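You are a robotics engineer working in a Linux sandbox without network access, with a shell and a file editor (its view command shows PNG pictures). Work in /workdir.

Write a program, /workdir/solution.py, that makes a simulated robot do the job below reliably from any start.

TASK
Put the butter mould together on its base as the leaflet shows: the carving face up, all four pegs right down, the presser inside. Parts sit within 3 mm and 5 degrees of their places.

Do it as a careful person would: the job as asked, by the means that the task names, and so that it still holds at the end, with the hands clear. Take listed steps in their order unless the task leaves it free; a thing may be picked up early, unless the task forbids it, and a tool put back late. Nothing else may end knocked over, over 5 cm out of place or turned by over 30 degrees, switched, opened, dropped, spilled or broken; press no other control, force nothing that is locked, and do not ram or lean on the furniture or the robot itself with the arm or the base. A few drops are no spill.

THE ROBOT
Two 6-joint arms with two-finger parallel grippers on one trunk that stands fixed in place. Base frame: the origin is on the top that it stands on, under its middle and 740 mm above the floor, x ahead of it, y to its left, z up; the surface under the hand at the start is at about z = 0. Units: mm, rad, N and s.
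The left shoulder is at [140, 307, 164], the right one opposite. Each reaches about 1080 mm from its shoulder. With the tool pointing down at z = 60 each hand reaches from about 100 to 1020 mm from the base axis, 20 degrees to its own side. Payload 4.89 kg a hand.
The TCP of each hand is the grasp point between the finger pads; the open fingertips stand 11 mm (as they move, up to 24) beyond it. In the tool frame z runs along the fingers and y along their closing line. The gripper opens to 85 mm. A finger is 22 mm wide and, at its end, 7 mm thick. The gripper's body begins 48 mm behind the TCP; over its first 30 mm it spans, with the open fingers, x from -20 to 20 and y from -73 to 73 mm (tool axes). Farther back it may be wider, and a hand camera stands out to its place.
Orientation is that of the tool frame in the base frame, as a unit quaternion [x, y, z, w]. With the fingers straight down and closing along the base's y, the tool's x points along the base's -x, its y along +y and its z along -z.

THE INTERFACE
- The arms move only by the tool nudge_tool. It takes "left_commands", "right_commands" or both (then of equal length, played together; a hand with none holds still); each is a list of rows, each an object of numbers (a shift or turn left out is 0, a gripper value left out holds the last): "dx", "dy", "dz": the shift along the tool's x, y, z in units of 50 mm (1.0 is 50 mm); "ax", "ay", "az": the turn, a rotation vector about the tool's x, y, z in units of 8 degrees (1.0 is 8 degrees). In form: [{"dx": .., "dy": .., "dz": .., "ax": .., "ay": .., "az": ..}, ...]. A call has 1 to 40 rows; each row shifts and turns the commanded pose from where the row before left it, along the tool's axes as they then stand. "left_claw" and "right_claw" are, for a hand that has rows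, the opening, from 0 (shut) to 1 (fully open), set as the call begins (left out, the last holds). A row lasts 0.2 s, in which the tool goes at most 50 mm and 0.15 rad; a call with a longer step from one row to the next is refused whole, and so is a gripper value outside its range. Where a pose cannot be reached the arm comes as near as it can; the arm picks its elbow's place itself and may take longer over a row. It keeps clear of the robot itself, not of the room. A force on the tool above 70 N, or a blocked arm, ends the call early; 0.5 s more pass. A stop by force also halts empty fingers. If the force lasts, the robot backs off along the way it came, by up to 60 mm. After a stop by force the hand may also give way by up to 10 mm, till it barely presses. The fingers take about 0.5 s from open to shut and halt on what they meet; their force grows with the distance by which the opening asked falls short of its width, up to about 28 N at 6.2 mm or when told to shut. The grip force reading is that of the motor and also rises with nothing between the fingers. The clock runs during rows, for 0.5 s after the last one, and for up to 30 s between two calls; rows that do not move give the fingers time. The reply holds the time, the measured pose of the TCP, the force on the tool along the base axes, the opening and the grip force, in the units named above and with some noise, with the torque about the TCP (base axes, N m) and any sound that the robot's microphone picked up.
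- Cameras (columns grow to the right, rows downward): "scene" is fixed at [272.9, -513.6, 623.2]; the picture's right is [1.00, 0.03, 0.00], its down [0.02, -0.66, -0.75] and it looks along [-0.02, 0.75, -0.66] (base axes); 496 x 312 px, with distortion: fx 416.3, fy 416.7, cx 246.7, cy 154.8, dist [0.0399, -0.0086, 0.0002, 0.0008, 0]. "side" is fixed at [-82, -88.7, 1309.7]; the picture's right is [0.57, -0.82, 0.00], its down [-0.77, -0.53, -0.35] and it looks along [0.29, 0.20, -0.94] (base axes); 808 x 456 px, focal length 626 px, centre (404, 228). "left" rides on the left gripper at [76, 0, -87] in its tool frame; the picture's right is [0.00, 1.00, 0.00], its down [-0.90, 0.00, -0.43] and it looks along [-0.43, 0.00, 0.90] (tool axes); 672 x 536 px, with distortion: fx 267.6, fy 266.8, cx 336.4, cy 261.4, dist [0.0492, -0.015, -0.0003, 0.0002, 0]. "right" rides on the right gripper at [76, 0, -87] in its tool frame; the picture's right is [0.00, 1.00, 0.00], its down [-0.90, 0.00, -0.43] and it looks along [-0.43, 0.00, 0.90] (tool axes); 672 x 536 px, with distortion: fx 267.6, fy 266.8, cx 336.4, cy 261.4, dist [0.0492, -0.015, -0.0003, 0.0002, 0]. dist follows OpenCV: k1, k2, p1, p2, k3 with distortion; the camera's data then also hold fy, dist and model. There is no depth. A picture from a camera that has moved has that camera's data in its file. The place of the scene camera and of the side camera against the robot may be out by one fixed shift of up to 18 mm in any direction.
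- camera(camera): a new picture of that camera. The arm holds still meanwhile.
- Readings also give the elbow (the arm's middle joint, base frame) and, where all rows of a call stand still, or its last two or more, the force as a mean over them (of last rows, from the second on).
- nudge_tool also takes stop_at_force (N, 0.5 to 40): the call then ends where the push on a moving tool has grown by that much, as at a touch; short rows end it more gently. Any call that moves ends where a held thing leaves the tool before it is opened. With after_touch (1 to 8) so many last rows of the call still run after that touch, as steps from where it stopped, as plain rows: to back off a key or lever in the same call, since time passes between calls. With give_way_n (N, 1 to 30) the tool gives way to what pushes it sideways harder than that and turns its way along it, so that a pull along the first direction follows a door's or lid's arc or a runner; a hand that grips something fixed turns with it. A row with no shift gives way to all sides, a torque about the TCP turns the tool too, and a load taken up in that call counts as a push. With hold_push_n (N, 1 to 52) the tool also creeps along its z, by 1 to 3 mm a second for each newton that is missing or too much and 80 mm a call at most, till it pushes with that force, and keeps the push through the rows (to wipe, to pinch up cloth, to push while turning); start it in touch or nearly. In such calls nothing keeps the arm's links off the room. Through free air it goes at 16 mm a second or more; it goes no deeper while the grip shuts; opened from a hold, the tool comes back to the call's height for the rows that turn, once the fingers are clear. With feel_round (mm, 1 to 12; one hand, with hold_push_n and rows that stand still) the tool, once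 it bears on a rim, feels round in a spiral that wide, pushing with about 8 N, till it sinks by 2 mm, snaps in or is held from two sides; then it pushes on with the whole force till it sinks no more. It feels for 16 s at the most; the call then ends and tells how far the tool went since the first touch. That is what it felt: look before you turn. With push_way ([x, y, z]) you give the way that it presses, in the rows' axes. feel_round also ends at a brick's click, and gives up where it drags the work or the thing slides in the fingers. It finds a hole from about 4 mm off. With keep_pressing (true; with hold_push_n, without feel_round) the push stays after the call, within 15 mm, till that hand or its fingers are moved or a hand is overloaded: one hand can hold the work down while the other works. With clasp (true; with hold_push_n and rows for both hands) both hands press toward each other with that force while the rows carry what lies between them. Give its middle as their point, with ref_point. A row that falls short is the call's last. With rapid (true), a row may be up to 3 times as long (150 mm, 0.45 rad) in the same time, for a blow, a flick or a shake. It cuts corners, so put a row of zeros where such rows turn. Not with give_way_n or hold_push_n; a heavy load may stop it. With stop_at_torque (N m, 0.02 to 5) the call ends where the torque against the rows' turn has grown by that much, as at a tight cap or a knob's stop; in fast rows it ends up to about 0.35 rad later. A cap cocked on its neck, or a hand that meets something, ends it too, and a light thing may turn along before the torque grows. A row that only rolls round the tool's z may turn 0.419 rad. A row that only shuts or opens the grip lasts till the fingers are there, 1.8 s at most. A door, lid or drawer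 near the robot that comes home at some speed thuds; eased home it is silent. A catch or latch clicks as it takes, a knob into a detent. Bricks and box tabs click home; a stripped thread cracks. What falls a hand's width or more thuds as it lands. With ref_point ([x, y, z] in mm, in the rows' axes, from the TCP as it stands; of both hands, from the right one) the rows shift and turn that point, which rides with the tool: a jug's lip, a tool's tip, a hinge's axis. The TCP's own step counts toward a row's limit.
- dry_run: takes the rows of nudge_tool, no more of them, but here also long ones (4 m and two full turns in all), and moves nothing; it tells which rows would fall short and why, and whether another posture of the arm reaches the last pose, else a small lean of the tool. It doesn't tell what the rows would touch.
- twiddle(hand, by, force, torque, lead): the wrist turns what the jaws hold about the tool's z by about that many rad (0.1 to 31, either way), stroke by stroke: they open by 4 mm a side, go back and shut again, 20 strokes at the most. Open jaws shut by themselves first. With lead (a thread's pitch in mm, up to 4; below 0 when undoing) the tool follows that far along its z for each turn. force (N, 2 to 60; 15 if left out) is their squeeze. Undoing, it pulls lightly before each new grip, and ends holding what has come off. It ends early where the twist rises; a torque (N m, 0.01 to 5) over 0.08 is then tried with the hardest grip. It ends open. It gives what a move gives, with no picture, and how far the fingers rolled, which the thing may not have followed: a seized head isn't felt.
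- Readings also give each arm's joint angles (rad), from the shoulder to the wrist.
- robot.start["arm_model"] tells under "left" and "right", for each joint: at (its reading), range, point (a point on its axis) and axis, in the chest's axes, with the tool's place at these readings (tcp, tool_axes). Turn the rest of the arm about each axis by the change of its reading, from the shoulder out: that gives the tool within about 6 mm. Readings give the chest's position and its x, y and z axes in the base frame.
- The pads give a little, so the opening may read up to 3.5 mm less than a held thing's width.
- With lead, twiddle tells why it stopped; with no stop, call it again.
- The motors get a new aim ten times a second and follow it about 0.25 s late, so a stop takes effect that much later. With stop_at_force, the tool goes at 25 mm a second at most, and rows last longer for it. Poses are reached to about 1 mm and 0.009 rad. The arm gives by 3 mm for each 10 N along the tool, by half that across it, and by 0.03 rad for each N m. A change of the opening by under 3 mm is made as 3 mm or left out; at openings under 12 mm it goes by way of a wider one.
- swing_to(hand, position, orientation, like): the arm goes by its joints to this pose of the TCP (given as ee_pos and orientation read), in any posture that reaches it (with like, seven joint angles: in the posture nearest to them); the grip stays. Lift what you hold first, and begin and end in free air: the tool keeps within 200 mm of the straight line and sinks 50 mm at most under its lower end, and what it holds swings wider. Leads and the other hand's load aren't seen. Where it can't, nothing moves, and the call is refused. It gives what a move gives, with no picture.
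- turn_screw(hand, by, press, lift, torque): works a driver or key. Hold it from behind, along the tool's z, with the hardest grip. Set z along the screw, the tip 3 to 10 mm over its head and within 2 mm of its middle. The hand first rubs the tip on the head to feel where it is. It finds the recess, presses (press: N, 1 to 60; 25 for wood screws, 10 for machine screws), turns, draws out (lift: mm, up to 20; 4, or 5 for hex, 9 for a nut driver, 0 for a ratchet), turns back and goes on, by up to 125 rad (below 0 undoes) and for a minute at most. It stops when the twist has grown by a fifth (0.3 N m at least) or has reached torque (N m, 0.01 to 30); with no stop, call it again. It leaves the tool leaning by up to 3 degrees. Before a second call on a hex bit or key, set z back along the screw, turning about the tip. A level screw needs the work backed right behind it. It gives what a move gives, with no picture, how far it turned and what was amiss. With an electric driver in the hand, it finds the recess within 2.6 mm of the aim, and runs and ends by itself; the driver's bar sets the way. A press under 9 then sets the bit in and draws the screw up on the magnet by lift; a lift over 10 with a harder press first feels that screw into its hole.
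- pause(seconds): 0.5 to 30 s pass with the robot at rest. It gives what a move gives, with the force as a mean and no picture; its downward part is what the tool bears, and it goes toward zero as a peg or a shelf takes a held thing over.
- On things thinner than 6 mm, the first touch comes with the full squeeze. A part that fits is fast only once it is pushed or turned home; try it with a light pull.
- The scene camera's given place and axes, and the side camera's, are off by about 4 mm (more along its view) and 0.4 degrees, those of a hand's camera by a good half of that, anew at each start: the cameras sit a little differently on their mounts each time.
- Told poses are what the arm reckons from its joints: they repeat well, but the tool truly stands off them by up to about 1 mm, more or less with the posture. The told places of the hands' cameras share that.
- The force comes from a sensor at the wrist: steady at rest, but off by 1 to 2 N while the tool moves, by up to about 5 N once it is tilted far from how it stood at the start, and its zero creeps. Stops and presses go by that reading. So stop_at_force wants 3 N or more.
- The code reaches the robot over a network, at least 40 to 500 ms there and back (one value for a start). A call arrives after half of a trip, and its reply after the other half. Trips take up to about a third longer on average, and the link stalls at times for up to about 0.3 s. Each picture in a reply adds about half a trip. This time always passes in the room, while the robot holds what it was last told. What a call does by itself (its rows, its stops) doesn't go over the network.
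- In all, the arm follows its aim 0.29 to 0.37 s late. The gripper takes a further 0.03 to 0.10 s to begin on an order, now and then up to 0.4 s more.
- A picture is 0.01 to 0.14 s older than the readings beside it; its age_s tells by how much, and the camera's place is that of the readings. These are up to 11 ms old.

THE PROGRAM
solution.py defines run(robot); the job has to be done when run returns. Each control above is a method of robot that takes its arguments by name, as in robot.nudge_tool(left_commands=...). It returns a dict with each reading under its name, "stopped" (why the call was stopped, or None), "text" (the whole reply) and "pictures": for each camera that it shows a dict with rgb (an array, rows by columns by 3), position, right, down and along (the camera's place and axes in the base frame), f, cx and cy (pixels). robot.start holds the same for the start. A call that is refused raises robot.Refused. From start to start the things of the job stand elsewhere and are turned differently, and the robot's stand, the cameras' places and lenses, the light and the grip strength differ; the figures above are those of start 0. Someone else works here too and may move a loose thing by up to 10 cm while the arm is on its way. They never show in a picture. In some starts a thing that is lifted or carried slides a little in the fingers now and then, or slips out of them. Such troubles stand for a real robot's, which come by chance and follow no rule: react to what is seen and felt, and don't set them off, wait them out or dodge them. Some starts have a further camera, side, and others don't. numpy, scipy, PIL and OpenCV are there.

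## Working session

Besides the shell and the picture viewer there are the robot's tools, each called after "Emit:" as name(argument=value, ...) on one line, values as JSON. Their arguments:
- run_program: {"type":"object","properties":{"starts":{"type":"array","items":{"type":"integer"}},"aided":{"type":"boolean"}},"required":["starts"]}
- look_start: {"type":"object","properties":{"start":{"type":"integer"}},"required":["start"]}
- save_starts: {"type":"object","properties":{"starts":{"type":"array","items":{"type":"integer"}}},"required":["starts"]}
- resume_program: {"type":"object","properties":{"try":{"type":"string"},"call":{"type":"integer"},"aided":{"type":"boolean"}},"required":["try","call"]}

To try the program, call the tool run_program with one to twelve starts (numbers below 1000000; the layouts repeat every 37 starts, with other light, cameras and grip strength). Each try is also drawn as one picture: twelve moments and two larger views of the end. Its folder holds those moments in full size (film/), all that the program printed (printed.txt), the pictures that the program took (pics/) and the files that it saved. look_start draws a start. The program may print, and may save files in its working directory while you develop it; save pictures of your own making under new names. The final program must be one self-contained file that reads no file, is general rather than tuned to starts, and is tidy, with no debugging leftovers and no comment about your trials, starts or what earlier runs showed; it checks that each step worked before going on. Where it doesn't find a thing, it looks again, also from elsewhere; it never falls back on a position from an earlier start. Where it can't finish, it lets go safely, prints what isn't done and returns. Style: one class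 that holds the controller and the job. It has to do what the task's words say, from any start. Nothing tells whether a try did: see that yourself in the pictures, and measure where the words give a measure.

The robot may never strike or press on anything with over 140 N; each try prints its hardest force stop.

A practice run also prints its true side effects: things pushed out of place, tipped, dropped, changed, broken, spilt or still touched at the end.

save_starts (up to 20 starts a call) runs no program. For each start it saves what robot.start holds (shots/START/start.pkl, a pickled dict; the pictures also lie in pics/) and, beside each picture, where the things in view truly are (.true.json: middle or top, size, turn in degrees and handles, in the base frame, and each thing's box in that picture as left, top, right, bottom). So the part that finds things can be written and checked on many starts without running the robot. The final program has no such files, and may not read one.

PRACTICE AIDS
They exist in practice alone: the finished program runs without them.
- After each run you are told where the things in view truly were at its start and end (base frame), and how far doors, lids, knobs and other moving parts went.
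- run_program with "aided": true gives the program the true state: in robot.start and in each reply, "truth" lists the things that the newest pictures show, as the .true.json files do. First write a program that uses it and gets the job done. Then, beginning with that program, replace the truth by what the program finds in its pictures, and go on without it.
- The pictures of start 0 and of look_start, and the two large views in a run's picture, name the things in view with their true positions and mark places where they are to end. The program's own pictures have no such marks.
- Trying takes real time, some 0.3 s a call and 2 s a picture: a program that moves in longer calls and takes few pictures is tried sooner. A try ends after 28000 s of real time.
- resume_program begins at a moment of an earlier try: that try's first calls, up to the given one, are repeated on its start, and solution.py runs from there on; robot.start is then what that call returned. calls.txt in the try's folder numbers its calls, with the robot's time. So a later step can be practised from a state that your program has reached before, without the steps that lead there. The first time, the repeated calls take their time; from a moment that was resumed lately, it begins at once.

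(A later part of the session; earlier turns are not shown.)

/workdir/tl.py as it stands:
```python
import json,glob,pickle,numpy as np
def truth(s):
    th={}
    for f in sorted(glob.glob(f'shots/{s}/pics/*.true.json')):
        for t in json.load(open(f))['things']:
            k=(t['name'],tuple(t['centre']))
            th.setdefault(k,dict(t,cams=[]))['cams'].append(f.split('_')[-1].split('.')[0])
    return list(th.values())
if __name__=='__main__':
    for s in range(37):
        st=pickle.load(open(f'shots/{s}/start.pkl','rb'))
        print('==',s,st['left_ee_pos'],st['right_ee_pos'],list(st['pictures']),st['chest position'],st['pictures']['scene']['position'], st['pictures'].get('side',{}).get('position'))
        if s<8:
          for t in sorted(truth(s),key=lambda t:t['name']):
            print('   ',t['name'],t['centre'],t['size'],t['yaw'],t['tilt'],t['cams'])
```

```bash
cd /workdir; cat src/c_arms.py src/e_zgrasps.py src/f_motion.py
```

```text
# ---------------------------------------------------------------------------------------------
# The arms: kinematics and a body of capsules. The left arm is the mirror image of the right.

HANDS = ("left", "right")
OTHER = {"left": "right", "right": "left"}
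MIRROR = {"left": np.array([1.0, -1.0, 1.0]), "right": np.ones(3)}
SHOULDER = np.array([60.0, -420.0, 164.0])
UPPER_ARM, FOREARM, SIDE_STEP, WRIST_STEP, TOOL_LENGTH = 425.0, 392.0, 134.0, 100.0, 242.0
JOINT_LOW = np.array([-2.9, -1.5, 0.3, -1.0, 0.5, -3.0])
JOINT_HIGH = np.array([2.9, 1.9, 2.8, 3.6, 2.6, 3.0])
JOINT_LEVER = np.array([800.0, 800.0, 550.0, 350.0, 300.0, 130.0])
FULL_OPENING = 85.0

LINK_RADII = np.array([60, 60, 50, 55, 38, 40, 40, 40, 38, 20, 20, 15, 12.0])
COLUMN, SHOULDER_LINK, UPPER_LINK, FORE_LINK, WRIST_LINKS, HAND_LINKS = 0, 1, 2, 4, (5, 6, 7), range(8, 13)
HAND_CAPSULES = np.array([[(0, 0, -140), (0, 0, -85)], [(80, -5, -98), (80, 5, -98)],
                          [(0, -55, -60), (0, 55, -60)], [(0, -58, -25), (0, 58, -25)],
                          [(0, -45, 5), (0, 45, 5)]], float)
MAST = np.array([[(0, 0, 100), (-190, 0, 1000)], [(0, 0, 0), (0, 0, 20)], [(-85, 0, 100), (45, 0, 100)]], float)
MAST_RADII = np.array([17.0, 50.0, 30.0])
OWN_PAIRS = np.array(
    [(a, b, 45) for a in WRIST_LINKS for b in (COLUMN, SHOULDER_LINK, UPPER_LINK)]
    + [(a, b, 35) for a in HAND_LINKS for b in (COLUMN, SHOULDER_LINK, UPPER_LINK)]
    + [(a, FORE_LINK, 15) for a in HAND_LINKS])
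PARKS = [np.array([turn, -0.3, 1.1, 0.8, np.pi / 2, 0.0]) for turn in (-0.8, -1.57, 0.0, -2.2, -2.8)]


def arm_body(hand, joints):
    """The tool poses and the links' end points for rows of six joint angles."""
    turn, lift, bend, wrist, swing, roll = np.atleast_2d(joints).T[:, :, None]
    out = np.hstack([np.cos(turn), np.sin(turn), 0 * turn])
    side = np.cross(UP, out)
    upper = np.sin(lift) * out + np.cos(lift) * UP
    fore = np.sin(lift + bend) * out + np.cos(lift + bend) * UP
    step = np.cos(lift + bend - wrist) * out - np.sin(lift + bend - wrist) * UP
    z = np.cos(swing) * side + np.sin(swing) * np.cross(side, step)
    x = -np.cos(roll) * step - np.sin(roll) * np.cross(z, step)
    foot = SHOULDER + 0 * out
    elbow = foot + UPPER_ARM * upper
    first = elbow + FOREARM * fore
    second = first + SIDE_STEP * side
    third = second + WRIST_STEP * step
    links = np.array([
        (foot - 160 * UP, foot + 20 * UP), (foot + 38 * side, foot + 158 * side),
        (foot + 138 * side, foot + 138 * side + 400 * upper), (elbow + 27 * side, elbow + 147 * side),
        (elbow + 7 * side + 10 * fore, first + 7 * side), (first - 13 * side, first + 127 * side),
        (second - 10 * step, second + 110 * step), (third - 20 * z, third + 100 * z)])
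    mirror = MIRROR[hand]
    tools = np.tile(np.eye(4), (len(x), 1, 1))
    tools[:, :3] = np.stack([x * mirror, np.cross(z * mirror, x * mirror), z * mirror,
                             (third + TOOL_LENGTH * z) * mirror], axis=2)
    hand_links = ride(tools, HAND_CAPSULES.reshape(-1, 3)).reshape(len(x), -1, 2, 3)
    return tools, np.concatenate([links.transpose(2, 0, 1, 3) * mirror, hand_links], axis=1)


def ride(tools, points):
    """Points of the tool frame in the base frame, for each of many tool poses."""
    return points @ tools[:, :3, :3].transpose(0, 2, 1) + tools[:, None, :3, 3]


def solve_arm(hand, pose):
    """The elbow-up joint angles for a tool pose; not numbers where it is out of reach."""
    x, z, place = (pose[:3, i] * MIRROR[hand] for i in (0, 2, 3))
    wrist = place - TOOL_LENGTH * z - SHOULDER
    reach = norm(wrist[:2])
    if reach < SIDE_STEP + 15:
        return np.full(6, np.nan)
    turn = np.arctan2(wrist[1], wrist[0]) - np.arcsin(SIDE_STEP / reach)
    turn = (turn + np.pi) % (2 * np.pi) - np.pi
    out = np.array([np.cos(turn), np.sin(turn), 0])
    side = np.cross(UP, out)
    step = np.cross(z, side)
    step /= max(norm(step), 1e-9)
    ahead, above = (wrist - WRIST_STEP * step) @ np.c_[out, UP]
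    cosine = (ahead ** 2 + above ** 2 - UPPER_ARM ** 2 - FOREARM ** 2) / (2 * UPPER_ARM * FOREARM)
    if abs(cosine) > 1:
        return np.full(6, np.nan)
    bend = np.arccos(cosine)
    lift = np.arctan2(ahead, above) - np.arctan2(FOREARM * np.sin(bend), UPPER_ARM + FOREARM * cosine)
    return np.array([turn, lift, bend, lift + bend - np.arctan2(-step[2], step @ out),
                     np.arccos(z @ side), np.arctan2(np.cross(x, step) @ z, -x @ step)])


def segment_distance(first, second):
    """The distances between line segments, each given by its two end points."""
    u, v = first[..., 1, :] - first[..., 0, :], second[..., 1, :] - second[..., 0, :]
    w = first[..., 0, :] - second[..., 0, :]
    uu, uv, vv, uw, vw = ((a * b).sum(-1) for a, b in ((u, u), (u, v), (v, v), (u, w), (v, w)))
    s = np.clip((uv * vw - vv * uw) / np.maximum(uu * vv - uv * uv, 1e-6), 0, 1)
    t = np.clip((uv * s + vw) / np.maximum(vv, 1e-6), 0, 1)
    s = np.clip((uv * t - uw) / np.maximum(uu, 1e-6), 0, 1)
    return norm(w + s[..., None] * u - t[..., None] * v, axis=-1)


def capsule_gap(first, first_radii, second, second_radii):
    """For each of many sets of capsules, the least gap to one fixed set."""
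    distances = segment_distance(first[:, :, None], second[None, None])
    return (distances - first_radii[:, None] - second_radii).min((1, 2))


def tip_reach(opening):
    """How far the fingertips stand beyond the TCP."""
    return np.sqrt(57.5 ** 2 - (opening / 2 - 5.5) ** 2) - 33


def hand_balls(opening):
    """Rows of centre and radius that fill the gripper and its camera, in the tool frame."""
    tip, face = tip_reach(opening), opening / 2
    finger = np.vstack([
        grid((-8, 0, 8), [face + 3.5], [tip - 3.5], [3.5]),
        grid((-5, 5), [face + 6.5], tip - np.array([12, 22, 32]), [6.5]),
        grid((-6, 6), [face + 18], [tip - 46], [14]),
        grid((-5, 5), (32, 52), (-58, -80), [16])])
    body = [(0, 0, -70, 24), (0, 0, -110, 40), (76, 0, -98, 24), (50, 0, -105, 22), (-38, 0, -100, 20)]
    return np.vstack([finger, finger * [1, -1, 1, 1], body])


def part_balls(kind, grip):
    """The same for a part that lies at this pose in the tool frame."""
    shape = KINDS[kind]
    balls = [(*point, 0) for point in shape.edges[::5, :3]]
    balls += [(0, 0, height, radius) for radius, height, slope in getattr(shape, "turned", [])[::3] if not slope]
    return np.c_[carry(grip, np.array(balls)[:, :3]), np.array(balls)[:, 3]]


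def body_gap(hand, joints, other_joints, balls):
    """For rows of joint angles, the room left beyond what the arm must keep from the robot."""
    joints = np.atleast_2d(joints)
    tools, links = arm_body(hand, joints)
    other = arm_body(OTHER[hand], other_joints)[1][0]
    a, b, keep = OWN_PAIRS.T
    own = (segment_distance(links[:, a], links[:, b]) - LINK_RADII[a] - LINK_RADII[b] - keep).min(1)
    centres = np.repeat(ride(tools, balls[:, :3])[:, :, None], 2, axis=2)
    near = [COLUMN, SHOULDER_LINK, UPPER_LINK]
    carried = segment_distance(centres[:, :, None], links[:, None, near]) - LINK_RADII[near] - balls[:, 3:]
    lift, bend, wrist = joints[:, 1:4].T
    ahead = UPPER_ARM * np.sin(lift) + FOREARM * np.sin(lift + bend) + WRIST_STEP * np.cos(lift + bend - wrist)
    return np.min([
        own, carried.min((1, 2)) - 5, ahead - 65,
        capsule_gap(links[:, 1:], LINK_RADII[1:], other, LINK_RADII) - 40,
        capsule_gap(links[:, 1:], LINK_RADII[1:], MAST[:1], MAST_RADII[:1]) - 15,
        capsule_gap(centres, balls[:, 3], np.vstack([MAST, other]), np.r_[MAST_RADII, LINK_RADII]) - 5,
        500 * np.minimum(joints - JOINT_LOW, JOINT_HIGH - joints).min(1)], axis=0)


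def room_gap(hand, joints, balls, boxes):
    """For rows of joint angles, the least gap to the boxes and the height of the lowest ball."""
    tools, links = arm_body(hand, joints)
    arm = slice(SHOULDER_LINK, HAND_LINKS[0])
    shares = np.linspace(0, 1, 8)[:, None]
    spine = links[:, arm, :1] * (1 - shares) + links[:, arm, 1:] * shares
    centres = ride(tools, balls[:, :3])
    arm_gap = (box_distance(spine, boxes).min(2) - LINK_RADII[arm]).min(1)
    hand_gap = (box_distance(centres, boxes) - balls[:, 3]).min(1)
    return np.minimum(arm_gap, hand_gap), (centres[..., 2] - balls[:, 3]).min(1)


def joint_line(start, goal, step=25.0):
    count = int(np.abs(goal - start) @ JOINT_LEVER / step) + 2
    return np.linspace(start, goal, count)


def find_way(start, goal, spare):
    """Joint waypoints from start to goal along which spare(joints) stays positive, or None.

    An end that is tight already may be left or reached by a way that gets no tighter."""
    ends = np.array([start, goal])
    slack = np.minimum(spare(ends) - 1, 0)

    def is_open(a, b):
        joints = joint_line(a, b)
        away = np.abs(joints[:, None] - ends) @ JOINT_LEVER
        return np.all(spare(joints) >= (slack * (away < 300)).min(1))

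    if is_open(start, goal):
        return [start, goal]
    random = np.random.default_rng(0)
    vias = start + random.uniform(-0.2, 1.2, (300, 1)) * (goal - start)
    vias[:, 0] += random.normal(0, 0.3, len(vias))
    vias[:, 1:3] += random.normal(-0.15, 0.35, (len(vias), 2))
    vias[:, 3], vias[:, 4] = vias[:, 1] + vias[:, 2], np.pi / 2
    nodes = np.vstack([ends, vias[spare(vias) > 10][:60]])
    lengths = np.abs(nodes[:, None] - nodes) @ JOINT_LEVER + 150
    checked = set()
    for _ in range(150):
        distance, before = dijkstra(lengths, indices=0, return_predecessors=True)
        if np.isinf(distance[1]):
            break
        chain = [1]
        while chain[0]:
            chain.insert(0, before[chain[0]])
        for a, b in zip(chain, chain[1:]):
            if (a, b) not in checked and not is_open(nodes[a], nodes[b]):
                lengths[a, b] = lengths[b, a] = np.inf
                break
            checked.add((a, b))
        else:
            return list(nodes[chain])
    return None


def rows_along(start, poses):
    """The rows of nudge_tool that lead from one tool pose through the others."""
    rows = []
    for a, b in zip([start, *poses], poses):
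        step = inv(a) @ b
        values = np.r_[step[:3, 3] / 50, np.degrees(turn_of(step)) / 8]
        rows.append(dict(zip(("dx", "dy", "dz", "ax", "ay", "az"), map(float, values))))
    return rows


# ---------------------------------------------------------------------------------------------
# Choosing grasps

CRUISE_HEIGHT = 120.0
FINGER_ROOM = 10.0


def grasps(kind):
    """Tool poses in a part's frame, each with a cost, the plainest first."""
    shape = KINDS[kind]
    yaws = (0, np.pi) if shape.slides else np.arange(12) * np.pi / 6
    options = []
    for yaw, slide, pitch in itertools.product(yaws, shape.slides or (0,), np.radians((0, 12, -12, 25, -25))):
        tips = tool_down(slide, 0, shape.tips_at + 8 * abs(np.sin(pitch)), yaw, pitch)
        options.append((abs(slide) / 5 + 40 * abs(pitch), tips @ make_pose((0, 0, -tip_reach(shape.width)))))
    return sorted(options, key=lambda option: option[0])


def alike(kind):
    """The turns of a part that leave it looking the same."""
    count = 12 if kind == "peg" else 2
    return [flat_pose(0, 0, 0, 2 * np.pi * i / count) for i in range(count)]


def column(tool, part_height):
    """Tool poses from this one straight up to where the part is at cruising height."""
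    return [raised(tool, height) for height in np.linspace(0, CRUISE_HEIGHT - part_height, 6)]


def awkwardness(hand, kind, pose, grasp, boxes):
    """How tight it is to take or leave a part at this pose with this grasp; infinite if it can't be done."""
    joints = np.array([solve_arm(hand, tool) for tool in column(pose @ grasp, pose[2, 3])])
    if np.isnan(joints).any():
        return np.inf
    balls = hand_balls(KINDS[kind].width + FINGER_ROOM)
    room = room_gap(hand, joints, balls, boxes)[0].min()
    if room < 0.5:
        return np.inf
    balls = np.vstack([balls, part_balls(kind, inv(grasp))])
    body = -np.inf
    for park in PARKS:
        body = max(body, body_gap(hand, joints, park, balls).min())
        if body > 20:
            break
    return np.inf if body < 0 else max(0, 5 - room) * 2 + max(0, 20 - body) / 2


def best_transfer(thing, targets, boxes, effort):
    """A hand, grasp and target of low cost for taking a thing to one of the target poses.

    effort(hand, take, leave) is the cost of the travel to and between these two tool poses."""
    best = Record(cost=np.inf)
    for cost, grasp in grasps(thing.kind):
        if cost + 3 >= best.cost:
            break
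        for hand in HANDS:
            taking = cost + awkwardness(hand, thing.kind, thing.pose, grasp, boxes)
            if taking >= best.cost:
                continue
            ways = [(taking + effort(hand, thing.pose @ grasp, target @ turn @ grasp), index, turn)
                    for index, target in enumerate(targets) for turn in alike(thing.kind)]
            for total, index, turn in sorted((way for way in ways if way[0] < best.cost), key=lambda way: way[0])[:8]:
                if total + 1 < best.cost:
                    total += awkwardness(hand, thing.kind, targets[index] @ turn, grasp, boxes)
                    if total < best.cost:
                        best = Record(cost=total, hand=hand, grasp=grasp, index=index, turn=turn)
    return best


# ---------------------------------------------------------------------------------------------
# The controller and the job

UNSEEN = [box((440, 900), 2000, (0, 275))]


class MouldBuilder:
    def __init__(self, robot):
        self.robot = robot
        self.state = robot.start
        self.aim = {hand: self.tool(hand) for hand in HANDS}
        self.mount = {hand: CAMERA_MOUNT.copy() for hand in HANDS}
        self.camera_bias = {
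            hand: robot.start["pictures"][hand]["position"] - (self.tool(hand) @ CAMERA_MOUNT)[:3, 3]
            for hand in HANDS}
        self.load = {hand: None for hand in HANDS}
        self.things = []

    # Readings

    def tool(self, hand):
        turn = Rotation.from_quat(self.state[hand + "_orientation"]).as_rotvec()
        return make_pose(self.state[hand + "_ee_pos"], turn)

    def joints(self, hand):
        return np.delete(self.state[hand + "_joint angles"], 2)

    def opening(self, hand):
        return float(np.clip(self.state[hand + "_width"], 0, FULL_OPENING))

    def balls(self, hand):
        """The hand as it is now, with what it holds."""
        load = self.load[hand]
        own = hand_balls(self.opening(hand))
        return own if load is None else np.vstack([own, part_balls(load.kind, load.grip)])

    def obstacles(self, *left_out):
        standing = [t for t in self.things if not any(t is u for u in (*left_out, *self.load.values()))]
        leaflet_seen = any(thing.kind == "leaflet" for thing in self.things)
        return ROOM + solid_of(standing) + ([] if leaflet_seen else UNSEEN)

    def look(self, hand):
        picture = self.robot.camera(camera=hand)["pictures"][hand]
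        axes = Rotation.from_matrix(np.c_[picture["right"], picture["down"], picture["along"]])
        told = make_pose(picture["position"] - self.camera_bias[hand], axes.as_rotvec())
        tool = told @ inv(CAMERA_MOUNT)
        return Record(
            hand=hand, tool=tool, camera=tool @ self.mount[hand], rgb=np.asarray(picture["rgb"]),
            focal=np.array([picture["f"], picture.get("fy", picture["f"])]),
            centre=np.array([picture["cx"], picture["cy"]]) - 0.5, dist=picture.get("dist", np.zeros(5)),
            opening=self.opening(hand), joints={h: self.joints(h) for h in HANDS})

    # Moving

    def lead(self, hand, poses, opening=None, **options):
        """Leads the tool through the poses, a row for each; tells whether it got to the last."""
        if opening is not None:
            options[hand + "_claw"] = float(np.clip(opening / FULL_OPENING, 0, 1))
        for first in range(0, len(poses), 40):
            batch = poses[first:first + 40]
            self.state = self.robot.nudge_tool(**{hand + "_commands": rows_along(self.aim[hand], batch)}, **options)
            length, angle = gap_between(batch[-1], self.tool(hand))
            if self.state["stopped"] or length > 8 or angle > 0.04:
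                self.aim[hand] = self.tool(hand)
                return False
            self.aim[hand] = batch[-1]
        return True

    def move(self, hand, goal, step=40.0, **options):
        """A straight move with a short rest at its end."""
        return self.lead(hand, straight(self.aim[hand], goal, step) + [goal], **options)

    def follow(self, hand, way):
        """Moves along joint waypoints in rows that are as long as is allowed."""
        poses = [self.aim[hand]]
        for a, b in zip(way, way[1:]):
            joints = joint_line(a, b, 10.0)
            tools, kept = arm_body(hand, joints)[0], 0
            for i in range(1, len(tools)):
                length, angle = gap_between(poses[-1], tools[i])
                if length > 36 or angle > 0.1 or np.abs(joints[i] - joints[kept]).max() > 0.12 or i == len(tools) - 1:
                    poses += straight(poses[-1], tools[i], 49)
                    kept = i
            poses.append(poses[-1])
        arrived = self.lead(hand, poses[1:])
        if arrived:
            self.aim[hand] = blend(self.aim[hand], self.tool(hand), 0.3)
        return arrived

    def way_to(self, hand, goal, other_joints):
        """A way for the arm that stays at cruising height and clear of everything."""
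        balls, boxes = self.balls(hand), self.obstacles()

        def spare(joints):
            gap, lowest = room_gap(hand, joints, balls, boxes)
            return np.min([body_gap(hand, joints, other_joints, balls), gap - 15, lowest - CRUISE_HEIGHT + 5], axis=0)

        return find_way(self.joints(hand), goal, spare)

    def park(self, hand):
        for joints in PARKS:
            way = self.way_to(hand, joints, self.joints(OTHER[hand]))
            if way and self.follow(hand, way):
                return True
        return False

    def travel(self, hand, goal, beyond=()):
        """Brings the tool to the goal; the other arm first makes room for that and the poses beyond."""
        other = OTHER[hand]
        needed = np.array([solve_arm(hand, pose) for pose in (goal, *beyond)])
        for index, rest in enumerate([self.joints(other), *PARKS]):
            if not body_gap(hand, needed, rest, self.balls(hand)).min() >= -2:
                continue
            aside = self.way_to(other, rest, self.joints(hand)) if index else []
            way = None if aside is None else self.way_to(hand, needed[0], rest)
            if way:
                return (not aside or self.follow(other, aside)) and self.follow(hand, way)
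        return False
```

```bash
cd /workdir; cat src/d_vision.py src/e_search.py; cat dev/hook_survey.py dev/common.py dev/t4.py
```

```text
# ---------------------------------------------------------------------------------------------
# Pictures of the hand cameras

CAMERA_MOUNT = np.array([[0, -0.9032, -0.4292, 75.6], [1, 0, 0, 0], [0, -0.4292, 0.9032, -87.1], [0, 0, 0, 1]])


def project(view, points):
    """The pixels of points given in the camera's frame."""
    depth = np.maximum(points[..., 2], 1.0)
    x, y = np.clip(points[..., 0] / depth, -1.7, 1.7), np.clip(points[..., 1] / depth, -1.4, 1.4)
    k1, k2, p1, p2, k3 = view.dist
    square = np.minimum(x * x + y * y, 3.0)
    gain = 1 + square * (k1 + square * (k2 + square * k3))
    return view.centre + view.focal * np.stack([x * gain + 2 * p1 * x * y + p2 * (square + 2 * x * x),
                                                y * gain + 2 * p2 * x * y + p1 * (square + 2 * y * y)], -1)


def pixels_of(view, points):
    return project(view, carry(inv(view.camera), points))


def sample(image, pixels, smoothing=cv2.INTER_LINEAR):
    """The image's values at a two-dimensional array of pixels; zero outside of it."""
    return cv2.remap(image, pixels.astype(np.float32), None, smoothing)


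def unblocked(view):
    """An image that is 1 where neither the robot nor the picture's border is in the way."""
    balls = hand_balls(view.opening)
    groups = [np.c_[carry(view.tool, balls[:, :3]), balls[:, 3] + 1][balls[:, 2] > -90]]
    bodies = [(MAST, MAST_RADII + 5)]
    for hand in HANDS:
        count = FORE_LINK if hand == view.hand else len(LINK_RADII)
        bodies.append((arm_body(hand, view.joints[hand])[1][0, :count], LINK_RADII[:count] + 8))
    for capsules, radii in bodies:
        for (a, b), radius in zip(capsules, radii):
            spine = np.linspace(a, b, int(2 * norm(b - a) / radius) + 2)
            groups.append(np.c_[spine, np.full(len(spine), radius)])
    balls = np.vstack(groups)
    centres = carry(inv(view.camera), balls[:, :3])
    free = np.zeros(view.rgb.shape[:2], np.float32)
    free[3:425, 3:-3] = 1
    angles = np.linspace(0, 2 * np.pi, 16, endpoint=False)[:, None]
    for centre, radius in zip(centres, balls[:, 3]):
        if centre[2] > radius:
            across = np.cross(centre, (0, 1, 0))
            other = np.cross(centre, across)
            outline = centre + radius * (np.cos(angles) * across / norm(across) + np.sin(angles) * other / norm(other))
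            cv2.fillConvexPoly(free, cv2.convexHull(project(view, outline).round().astype(np.int32)), 0)
    return free


def woodiness(view):
    """An image that goes from 0 on the grey top to 1 on wood, whatever the light's colour."""
    red, green, blue = np.log(cv2.GaussianBlur(view.image, (0, 0), 0.8) + 6).transpose(2, 0, 1)
    warmth = red - (green + blue) / 2
    spots = pixels_of(view, grid(np.arange(0, 520, 15), np.arange(-540, 541, 15), [0]))[None]
    on_top = sample(warmth, spots)[sample(view.free, spots) > 0.99]
    grey = np.percentile(on_top if len(on_top) > 50 else warmth, 30)
    return np.clip((warmth - grey - 0.10) / 0.14, 0, 1)


def prepare(view):
    view.image = view.rgb.astype(np.float32)
    view.free = unblocked(view)
    view.wood = woodiness(view)
    view.contrast = 0.03 * np.median(view.image[:300]) + 1
    return view


def hidden(eye, points, boxes, growth):
    """Which points lie behind or inside one of the boxes, these grown by so much."""
    covered = np.zeros(len(points), bool)
    for pose, half in boxes:
        start = (eye - pose[:3, 3]) @ pose[:3, :3]
        rays = (points - eye) @ pose[:3, :3] + 1e-9
        near, far = (-half - growth - start) / rays, (half + growth - start) / rays
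        enter, leave = np.minimum(near, far).max(1), np.maximum(near, far).min(1)
        covered |= (enter < leave) & (enter < 1) & (leave > 0)
    return covered


def outline(turned, eye):
    """Rows of point and direction along the outline that a turned shape shows to the eye."""
    radius, height, slope = turned.T
    cosine = (radius - np.tan(slope) * (eye[2] - height)) / max(norm(eye[:2]), 1e-3)
    shown = np.abs(cosine) < 0.995
    radius, height, slope = np.tile(turned[shown], (2, 1)).T
    angle = np.arctan2(eye[1], eye[0]) + np.outer(SIGNS, np.arccos(cosine[shown])).ravel()
    points = np.c_[radius * np.cos(angle), radius * np.sin(angle), height]
    along = np.cross(np.c_[np.cos(angle), np.sin(angle), np.tan(slope)], eye - points)
    return np.c_[points, along / norm(along, axis=1, keepdims=True)]


def visible_edges(view, kind, pose, boxes):
    """The edge points in sight of a part at this pose: in the camera's frame, as pixels, and
    their normals in the picture."""
    shape = KINDS[kind]
    seen = inv(view.camera) @ pose
    eye = inv(seen)[:3, 3]
    edges = np.vstack([shape.edges, outline(shape.turned, eye)]) if hasattr(shape, "turned") else shape.edges
    points = carry(seen, edges[:, :3])
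    if not len(points):
        return points, points[:, :2], points[:, :2]
    pixels = project(view, points)
    tangents = project(view, carry(seen, edges[:, :3] + 0.1 * edges[:, 3:])) - pixels
    lengths = norm(tangents, axis=1)
    keep = (points[:, 2] > 30) & (lengths * points[:, 2] > 0.025 * view.focal[0])
    keep &= (sample(view.free, pixels[None])[0] > 0.99) | (kind == "open fingers")
    keep[keep] = ~hidden(eye, edges[keep, :3], shape.boxes, -0.2)
    keep[keep] = ~hidden(view.camera[:3, 3], carry(pose, edges[keep, :3]), boxes, 1.0)
    return points[keep], pixels[keep], (tangents[:, ::-1] * [1, -1])[keep] / lengths[keep, None]


def find_edges(view, pixels, normals, reach):
    """How far along its normal each pixel has an edge of the picture, and a weight from 0 to 1."""
    steps = np.arange(-reach - 2.5, reach + 2.51, 0.33)
    tangents = normals[:, ::-1] * [1, -1]
    profiles = sum(sample(view.image, (pixels + shift * tangents)[:, None] + steps[:, None] * normals[:, None],
                          cv2.INTER_CUBIC) for shift in (-1, 0, 1))
    slope = norm(gaussian_filter1d(profiles, 1.6 + reach / 5, axis=1, order=1), axis=2)
    before, middle, after = slope[:, :-2], slope[:, 1:-1], slope[:, 2:]
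    steps = steps[1:-1]
    peaks = middle * (middle > before) * (middle >= after) * (np.abs(steps) <= reach) * np.exp(-(steps / reach) ** 2)
    best = np.arange(len(pixels)), peaks.argmax(1)
    bend = np.minimum(before[best] - 2 * middle[best] + after[best], -1e-6)
    offsets = steps[best[1]] + 0.165 * (before[best] - after[best]) / bend
    weights = np.clip(middle[best] / view.contrast / 3 - 0.25, 0, 1) * (peaks[best] > 0)
    return np.where(weights > 0, offsets, 0), weights


def edge_rows(view, kind, pose, pivot, boxes, reach):
    """For each edge point in sight: its offset in pixels, its weight, and how the point moves
    with a step of the part about the pivot and with a step of the camera."""
    points, pixels, normals = visible_edges(view, kind, pose, boxes)
    if len(points) < 8:
        return np.zeros((0, 14))
    slope = np.stack([((project(view, points + step) - pixels) * normals).sum(1) * 100 for step in np.eye(3) / 100], 1)
    pivot = inv(view.camera) @ pivot
    return np.c_[(*find_edges(view, pixels, normals, reach),
                  slope @ pivot[:3, :3], np.cross(points - pivot[:3, 3], slope) @ pivot[:3, :3],
                  -slope, -np.cross(points, slope))]


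STANDING = np.array([15, 15, 0.7, 0.003, 0.003, 0.15])
MOUNT_SPREAD = np.array([3, 3, 3, 0.006, 0.006, 0.006])
COARSE, FINE = (8, 6, 4, 3, 2, 1.5), (4, 2.5, 1.5, 1.2)


def fit_things(views, things, others, spreads=STANDING, reaches=FINE, pivot=None, mounts=None):
    """Copies of the things, moved so that their edges fit the pictures, each with the share of its
    edges that agree and the number in sight. The spreads say how far they may move about the pivot
    (else about their own origins). Where mounts are given, those of the cameras are fitted too."""
    count = len(things)
    steps = np.zeros((count + len(HANDS), 6))
    if mounts is not None:
        errors = [inv(CAMERA_MOUNT) @ mounts[hand] for hand in HANDS]
        steps[count:] = [np.r_[error[:3, 3], turn_of(error)] for error in errors]
    stiffness = 1 / np.square(np.r_[np.tile(spreads, count), MOUNT_SPREAD, MOUNT_SPREAD])
    pivots = [thing.pose if pivot is None else pivot for thing in things]
    fitted = [Record(**vars(thing)) for thing in things]
    for reach in reaches:
        sets = []
        for index, thing in enumerate(fitted):
            boxes = solid_of([other for other in (*fitted, *others) if other is not thing])
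            centre = thing.pose @ inv(things[index].pose) @ pivots[index]
            sets += [(index, view, edge_rows(view, thing.kind, thing.pose, centre, boxes, reach)) for view in views]
        if mounts is not None:
            sets += [(-1, view, edge_rows(view, "open fingers", view.tool, view.tool, [], 2 * reach))
                     for view in views if view.opening > FULL_OPENING - 1]
        table = np.vstack([rows for _, _, rows in sets])
        owners = np.concatenate([np.full(len(rows), index) for index, _, rows in sets])
        cameras = np.concatenate([np.full(len(rows), count + HANDS.index(view.hand)) for _, view, rows in sets])
        slopes = np.zeros((len(table), len(steps), 6))
        slopes[owners >= 0, owners[owners >= 0]] = table[owners >= 0, 2:8]
        slopes[np.arange(len(table)), cameras] = table[:, 8:] * (mounts is not None)
        offsets, weights, slopes = table[:, 0], table[:, 1], slopes.reshape(len(table), steps.size)
        change = np.zeros(steps.size)
        for scale in reach * np.array([1.0, 0.6, 0.4, 0.3]):
            trust = weights / (1 + ((offsets - slopes @ change) / scale) ** 2) / max(1.0, reach / 2) ** 2
            change = np.linalg.solve(slopes.T * trust @ slopes + np.diag(stiffness),
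                                     slopes.T @ (trust * offsets) - stiffness * steps.ravel())
        steps += change.reshape(-1, 6)
        agrees = (weights > 0.15) & (np.abs(offsets - slopes @ change) < 0.8)
        for index, (thing, step, centre) in enumerate(zip(fitted, steps, pivots)):
            thing.pose = centre @ make_pose(step[:3], step[3:]) @ inv(centre) @ things[index].pose
            thing.count = np.sum(owners == index)
            thing.agreement = agrees[owners == index].sum() / (thing.count + 5)
        if mounts is not None:
            mounts.update({hand: CAMERA_MOUNT @ make_pose(step[:3], step[3:])
                           for hand, step in zip(HANDS, steps[count:])})
            for view in views:
                view.camera = view.tool @ mounts[view.hand]
    return fitted


def fit_thing(views, thing, others, **options):
    return fit_things(views, [thing], others, **options)[0]


# ---------------------------------------------------------------------------------------------
# Finding things: the space that is wood from all sides is matched against each kind's shape

CELL = 3.0
MAP_X, MAP_Y = np.arange(-110, 720, CELL), np.arange(-680, 680, CELL)
LAYERS = (4.0, 20.0, 48.0, 72.0)


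def plane(xs, ys):
    return np.stack(np.broadcast_arrays(xs[:, None], ys[None], 0.0), -1)


def on_sheet(places):
    """Places on the leaflet (to the right, upward) in the leaflet's frame."""
    return carry(LEAFLET_LEAN, np.insert(np.array(places, float), 1, 0, axis=1))


def find_leaflet(views):
    """The leaflet, by its two rows of brown drawings with white paper between them."""
    drawings = np.array([(-143, 194), (-42, 192), (55, 185), (155, 190), (-150, 52), (-50, 55), (52, 70), (150, 69)])
    inked = (drawings[:, None] + grid((-24, 0, 24), (-8, 8))).reshape(-1, 2)
    blank = np.vstack([grid((-205, -100, 0, 100, 205), (55, 70, 185, 200)), grid(drawings[:4, 0], (15, 135, 150, 240))])
    points = on_sheet(np.vstack([inked, blank]))
    weights = np.r_[np.full(len(inked), 1 / len(inked)), np.full(len(blank), -1 / len(blank))]
    tries = grid(np.arange(400, 660, 15), np.arange(-400, 401, 15), np.radians((-96, -90, -84)))
    for _ in range(2):
        cos, sin = np.cos(tries[:, 2:]), np.sin(tries[:, 2:])
        x, y, z = points.T
        spots = np.stack([tries[:, :1] + cos * x - sin * y, tries[:, 1:2] + sin * x + cos * y, z + 0 * cos], -1)
        scores = mean_wood(views, spots) @ weights
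        best = tries[np.argsort(scores)[-max(1, np.sum(scores > scores.max() - 0.02)):]].mean(0)
        tries = best + grid(np.arange(-21, 22, 3), np.arange(-21, 22, 3), np.radians(np.arange(-6, 7, 1.5)))
    return Record(kind="leaflet", pose=flat_pose(best[0], best[1], 0, best[2]), agreement=scores.max())


def mean_wood(views, points, leaflet=None):
    """How wooden a two-dimensional array of points looks in the pictures that show them."""
    wood, sight = 0, 0
    for view in views:
        free = view.free.copy()
        if leaflet is not None:
            corners = carry(leaflet.pose, on_sheet(grid(np.linspace(-210, 210, 5), (0, 100, 200, 297))))
            cv2.fillConvexPoly(free, cv2.convexHull(pixels_of(view, corners).astype(np.int32)), 0)
        pixels = pixels_of(view, points)
        free = sample(free, pixels)
        wood, sight = wood + free * sample(view.wood, pixels), sight + free
    return wood / np.maximum(sight, 1)


def wood_map(views, leaflet):
    """For each layer above the table, how surely each cell is wood as seen from all sides."""
    return np.array([mean_wood(views, plane(MAP_X, MAP_Y) + height * UP, leaflet) ** 3 for height in LAYERS])


def erase(wood, things):
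    cells = plane(MAP_X, MAP_Y)
    for thing in things:
        near = norm(cells[..., :2] - thing.pose[:2, 3], axis=-1) < 300
        for layer, height in zip(wood, LAYERS):
            layer[near] *= box_distance(cells[near] + height * UP, solid_of([thing])) > 3


def stencil(boxes):
    """Weights over the map's layers: positive inside the boxes, negative in a band round their foot."""
    reach = int(max(norm(pose[:2, 3]) + norm(half) for pose, half in boxes) / CELL) + 4
    axis = CELL * np.arange(-reach, reach + 1)
    distance = np.array([box_distance(plane(axis, axis) + height * UP, boxes) for height in LAYERS])
    inside = distance < 0
    weights = inside / np.maximum(inside.sum((1, 2), keepdims=True), 1) / inside.any((1, 2)).sum()
    band = (distance[0] > 2) & (distance[0] < 10)
    weights[0] -= band / band.sum()
    return weights.astype(np.float32)


def likely_poses(wood, kind, stance, count):
    """The best matching poses of a kind that rests in this stance, with their scores."""
    best, yaws = np.full(wood.shape[1:], -1.0), np.zeros(wood.shape[1:])
    for yaw in np.radians(np.arange(0, 180, 5)):
        placed = flat_pose(0, 0, 0, yaw) @ stance
        weights = stencil([(placed @ pose, half) for pose, half in KINDS[kind].boxes])
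        score = sum(cv2.filter2D(layer, -1, weight, borderType=cv2.BORDER_CONSTANT)
                    for layer, weight in zip(wood, weights) if weight.any())
        yaws[score > best] = yaw
        best = np.maximum(best, score)
    found = []
    for _ in range(count):
        i, j = np.unravel_index(best.argmax(), best.shape)
        found.append((best[i, j], flat_pose(MAP_X[i], MAP_Y[j], 0, yaws[i, j]) @ stance))
        best[max(i - 12, 0):i + 13, max(j - 12, 0):j + 13] = -1
    return found


import pickle
CAMERA_MOUNT = np.array([[0, -0.9032, -0.4292, 75.6], [1, 0, 0, 0], [0, -0.4292, 0.9032, -87.1], [0, 0, 0, 1]])
VIEWS=[(340,-380,350,90,0),(330,-100,350,90,10),(480,-150,350,170,-15),(230,-120,350,20,0),(330,-330,350,0,10),(200,-60,380,150,5)]
def run(robot):
    m=MouldBuilder(robot); out=[]
    for h in HANDS:
        a=m.aim[h]; m.move(h,raised(a,max(5,350-a[2,3])))
    for h in ('right','left'):
        s=MIRROR[h][1]
        m.park(OTHER[h])
        for x,y,z,yaw,pitch in VIEWS:
            g=tool_down(x,s*y,z,s*np.radians(yaw),np.radians(pitch))
            ok=m.travel(h,g)
            if not ok: print(h,'not reached',x,y)
            out.append(m.look(h))
    pickle.dump(out,open('views.pkl','wb'))
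import sys,pickle,time,glob,re; sys.path[:0]=['.','dev']
from core import *
from tl import truth
np.set_printoptions(suppress=True,linewidth=200,precision=2)
NAMES={'mould base':'base','carved plate':'plate','end board':'end board','side board':'side board','corner peg':'peg','butter presser':'presser','peg block':'peg block','leaflet':'leaflet'}
def true_things(s):
    out=[]
    for t in truth(s%37):
        if t['name'] in NAMES:
            T=flat_pose(*t['centre'][:2],t['foot_top_z'][0],np.radians(t['yaw']))
            if t['name']=='leaflet': T=T@flat_pose(0,-96.5)
            out.append(Record(kind=NAMES[t['name']],pose=T))
    if not any(t.kind=='peg block' for t in out):
        P=[t.pose for t in out if t.kind=='peg']; c=np.mean([p[:2,3] for p in P],0); out.append(Record(kind='peg block',pose=flat_pose(*c,0,yaw_of(P[0]))))
    return out
def err(T,kind,TT):
    return min((round(float(norm(T[:2,3]-t.pose[:2,3])),1),round(float((np.degrees(yaw_of(T)-yaw_of(t.pose))+90)%180-90),1)) for t in TT if t.kind==kind)
def surveys(pat='runs/0[01][09]_*/views.pkl'):
    for f in sorted(glob.glob(pat)):
        yield int(re.search(r'start(\d+)',f).group(1)),[prepare(v) for v in pickle.load(open(f,'rb'))]
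from common import *
for s,V in surveys():
    TT=true_things(s); t=time.time(); L=find_leaflet(V); lt=[t for t in TT if t.kind=='leaflet'][0]
    W=wood_map(V,L); erase(W,[L]); M={h:CAMERA_MOUNT.copy() for h in HANDS}
    known=[L]; print('==',s,'leaflet %.2f'%L.agreement,(L.pose-lt.pose)[:2,3],err(L.pose,'leaflet',TT)[1],end=' ')
    for kind in('base','peg block','plate','presser','side board','side board','end board','end board'):
        C=likely_poses(W,kind,np.eye(4),1 if kind=='base' else 4)
        F=[fit_thing(V,Record(kind=kind,pose=T),known,**(dict(mounts=M,reaches=COARSE) if kind=='base' else {})) for sc,T in C]
        o=sorted(zip(C,F),key=lambda a:-(a[0][0]*.5+a[1].agreement))
        b=o[0][1]; known.append(b); erase(W,[b])
        bad=[a for a in o if err(a[1].pose,kind,TT)[0]>4][:1]
        cs=lambda f:' c%.2f'%carving_shown(V,f) if kind in('plate','presser') else ''
        print('|',kind[:3],' / '.join('%.2f a%.2f%s%s'%(sc,f.agreement,cs(f),'' if err(f.pose,kind,TT)[0]<4 else 'X') for (sc,T),f in o[:1]+bad),end='')
        if kind=='base': W=wood_map(V,L); erase(W,known)
    print(' %.1f'%(time.time()-t))
```

View /workdir/start0/pics/000_scene.png

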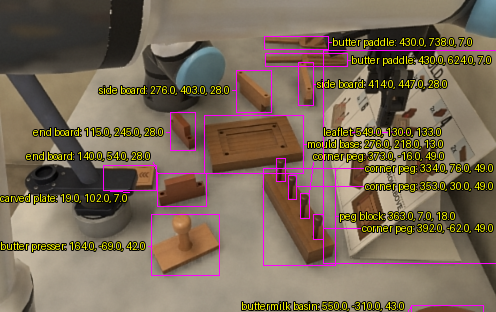

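```bash
cd /workdir; cat dev/t9.py; cat tl.py; ls; ls runs | head -40; cat runs/010_start36/printed.txt | head -30; python -c "
from tl import truth
for t in truth(0): print(t)"
```

```text
from common import *
def effort(hand,a,b): return np.abs(solve_arm(hand,a)-solve_arm(hand,b))@JOINT_LEVER/1500
for s in [int(a) for a in sys.argv[1:]] or range(37):
    TT=true_things(s); base=[t for t in TT if t.kind=='base'][0]; o=[]; t0=time.time()
    for kind in('plate','end board','side board','peg','presser'):
        free=seats(kind)
        for th in [t for t in TT if t.kind==kind]:
            boxes=ROOM+solid_of([t for t in TT if t is not th])
            b=best_transfer(th,[base.pose@f for f in free],boxes,effort)
            if b.cost<np.inf:
                g=b.grasp; pit=np.degrees(np.arcsin(g[2,0])); sl=(g@[0,0,tip_reach(KINDS[kind].width),1])[0]
                o.append(f'{b.hand[0]}'+(f'[{kind[:3]} c{b.cost:.0f} p{pit:.0f} s{sl:.0f}]' if b.cost>5 else '')); th.pose=base.pose@free.pop(b.index)
            else:
                pk=[(h,round(c)) for c,g in grasps(kind) for h in HANDS if awkwardness(h,kind,th.pose,g,boxes)<np.inf][:2]
                o.append(f'<{kind} NONE {th.pose[:2,3]} {pk}>'); th.pose=base.pose@free.pop(0)
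    print(s,' '.join(o),'%.1f'%(time.time()-t0))
import json,glob,pickle,numpy as np
def truth(s):
    th={}
    for f in sorted(glob.glob(f'shots/{s}/pics/*.true.json')):
        for t in json.load(open(f))['things']:
            k=(t['name'],tuple(t['centre']))
            th.setdefault(k,dict(t,cams=[]))['cams'].append(f.split('_')[-1].split('.')[0])
    return list(th.values())
if __name__=='__main__':
    for s in range(37):
        st=pickle.load(open(f'shots/{s}/start.pkl','rb'))
        print('==',s,st['left_ee_pos'],st['right_ee_pos'],list(st['pictures']),st['chest position'],st['pictures']['scene']['position'], st['pictures'].get('side',{}).get('position'))
        if s<8:
          for t in sorted(truth(s),key=lambda t:t['name']):
            print('   ',t['name'],t['centre'],t['size'],t['yaw'],t['tilt'],t['cams'])
a.jpg
a.png
b.png
base.png
block.png
build.sh
dev
end.png
lay.py
lay0.png
lay1.png
m0.jpg
m1.jpg
mont.py
pics
presser.png
runs
shots
side.png
solution.py
src
start0
tl.py
003_start0
004_start0
005_start0
006_start20
007_start20
008_start20
009_start0
009_start11
009_start2
010_start1
010_start14
010_start17
010_start21
010_start25
010_start26
010_start30
010_start31
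010_start33
010_start36
010_start8
010_start9
{'name': 'mould base', 'centre': [276.0, 218.0, 13.0], 'size': [200.0, 140.0, 26.0], 'yaw': 13.0, 'tilt': 0, 'foot_top_z': [0.0, 26.0], 'box': [-13, -18, 177, 194], 'cams': ['left', 'right', 'scene', 'side']}
{'name': 'carved plate', 'centre': [19.0, 102.0, 7.0], 'size': [109.0, 59.0, 14.0], 'yaw': 5.0, 'tilt': 0, 'foot_top_z': [0.0, 14.0], 'cams': ['left', 'right', 'scene', 'side']}
{'name': 'end board', 'centre': [140.0, 54.0, 28.0], 'size': [92.0, 16.0, 55.0], 'yaw': 22.0, 'tilt': 0, 'foot_top_z': [0.0, 55.0], 'cams': ['left', 'right', 'scene', 'side']}
{'name': 'side board', 'centre': [276.0, 403.0, 28.0], 'size': [142.0, 16.0, 55.0], 'yaw': -58.0, 'tilt': 0, 'foot_top_z': [0.0, 55.0], 'box': [162, 0, 301, 128], 'cams': ['left', 'right', 'scene', 'side']}
{'name': 'end board', 'centre': [115.0, 245.0, 28.0], 'size': [92.0, 16.0, 55.0], 'yaw': -55.0, 'tilt': 0, 'foot_top_z': [0.0, 55.0], 'cams': ['left', 'right', 'scene', 'side']}
{'name': 'side board', 'centre': [414.0, 447.0, 28.0], 'size': [142.0, 16.0, 55.0], 'yaw': 93.0, 'tilt': 0, 'foot_top_z': [0.0, 55.0], 'box': [225, 200, 353, 232], 'cams': ['left', 'right', 'scene', 'side']}
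{'name': 'corner peg', 'centre': [334.0, 76.0, 49.0], 'size': [15.0, 15.0, 81.0], 'yaw': -67.0, 'tilt': 0, 'foot_top_z': [8.0, 89.0], 'cams': ['left', 'right', 'scene', 'side']}
{'name': 'corner peg', 'centre': [353.0, 30.0, 49.0], 'size': [15.0, 15.0, 81.0], 'yaw': -67.0, 'tilt': 0, 'foot_top_z': [8.0, 89.0], 'cams': ['left', 'right', 'scene', 'side']}
{'name': 'corner peg', 'centre': [373.0, -16.0, 49.0], 'size': [15.0, 15.0, 81.0], 'yaw': -67.0, 'tilt': 0, 'foot_top_z': [8.0, 89.0], 'cams': ['left', 'right', 'scene', 'side']}
{'name': 'corner peg', 'centre': [392.0, -62.0, 49.0], 'size': [15.0, 15.0, 81.0], 'yaw': -67.0, 'tilt': 0, 'foot_top_z': [8.0, 89.0], 'cams': ['left', 'right', 'scene', 'side']}
{'name': 'butter presser', 'centre': [164.0, -69.0, 42.0], 'size': [108.0, 58.0, 84.0], 'yaw': 32.0, 'tilt': 0, 'foot_top_z': [0.0, 84.0], 'cams': ['left', 'right', 'scene', 'side']}
{'name': 'leaflet', 'centre': [549.0, 130.0, 133.0], 'size': [420.0, 193.0, 265.0], 'yaw': -90.0, 'tilt': 0, 'foot_top_z': [0.0, 265.0], 'box': [-13, 237, 242, 539], 'cams': ['left', 'right', 'scene', 'side']}
{'name': 'peg block', 'centre': [363.0, 7.0, 18.0], 'size': [200.0, 50.0, 36.0], 'yaw': -67.0, 'tilt': 0, 'foot_top_z': [0.0, 36.0], 'box': [-13, 137, -1, 159], 'cams': ['left', 'right', 'scene', 'side']}
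{'name': 'butter paddle', 'centre': [430.0, 624.0, 7.0], 'size': [68.0, 240.0, 13.0], 'yaw': 93.0, 'tilt': 0, 'foot_top_z': [0.0, 13.0], 'box': [401, 115, 459, 300], 'cams': ['left', 'right', 'scene', 'side']}
{'name': 'butter paddle', 'centre': [430.0, 738.0, 7.0], 'size': [68.0, 240.0, 13.0], 'yaw': 86.0, 'tilt': 0, 'foot_top_z': [0.0, 13.0], 'box': [469, 112, 578, 301], 'cams': ['left', 'right', 'scene', 'side']}
{'name': 'buttermilk basin', 'centre': [550.0, -310.0, 43.0], 'size': [200.0, 200.0, 86.0], 'yaw': -90.0, 'tilt': 0, 'foot_top_z': [0.0, 86.0], 'cams': ['left', 'right', 'scene', 'side']}
```

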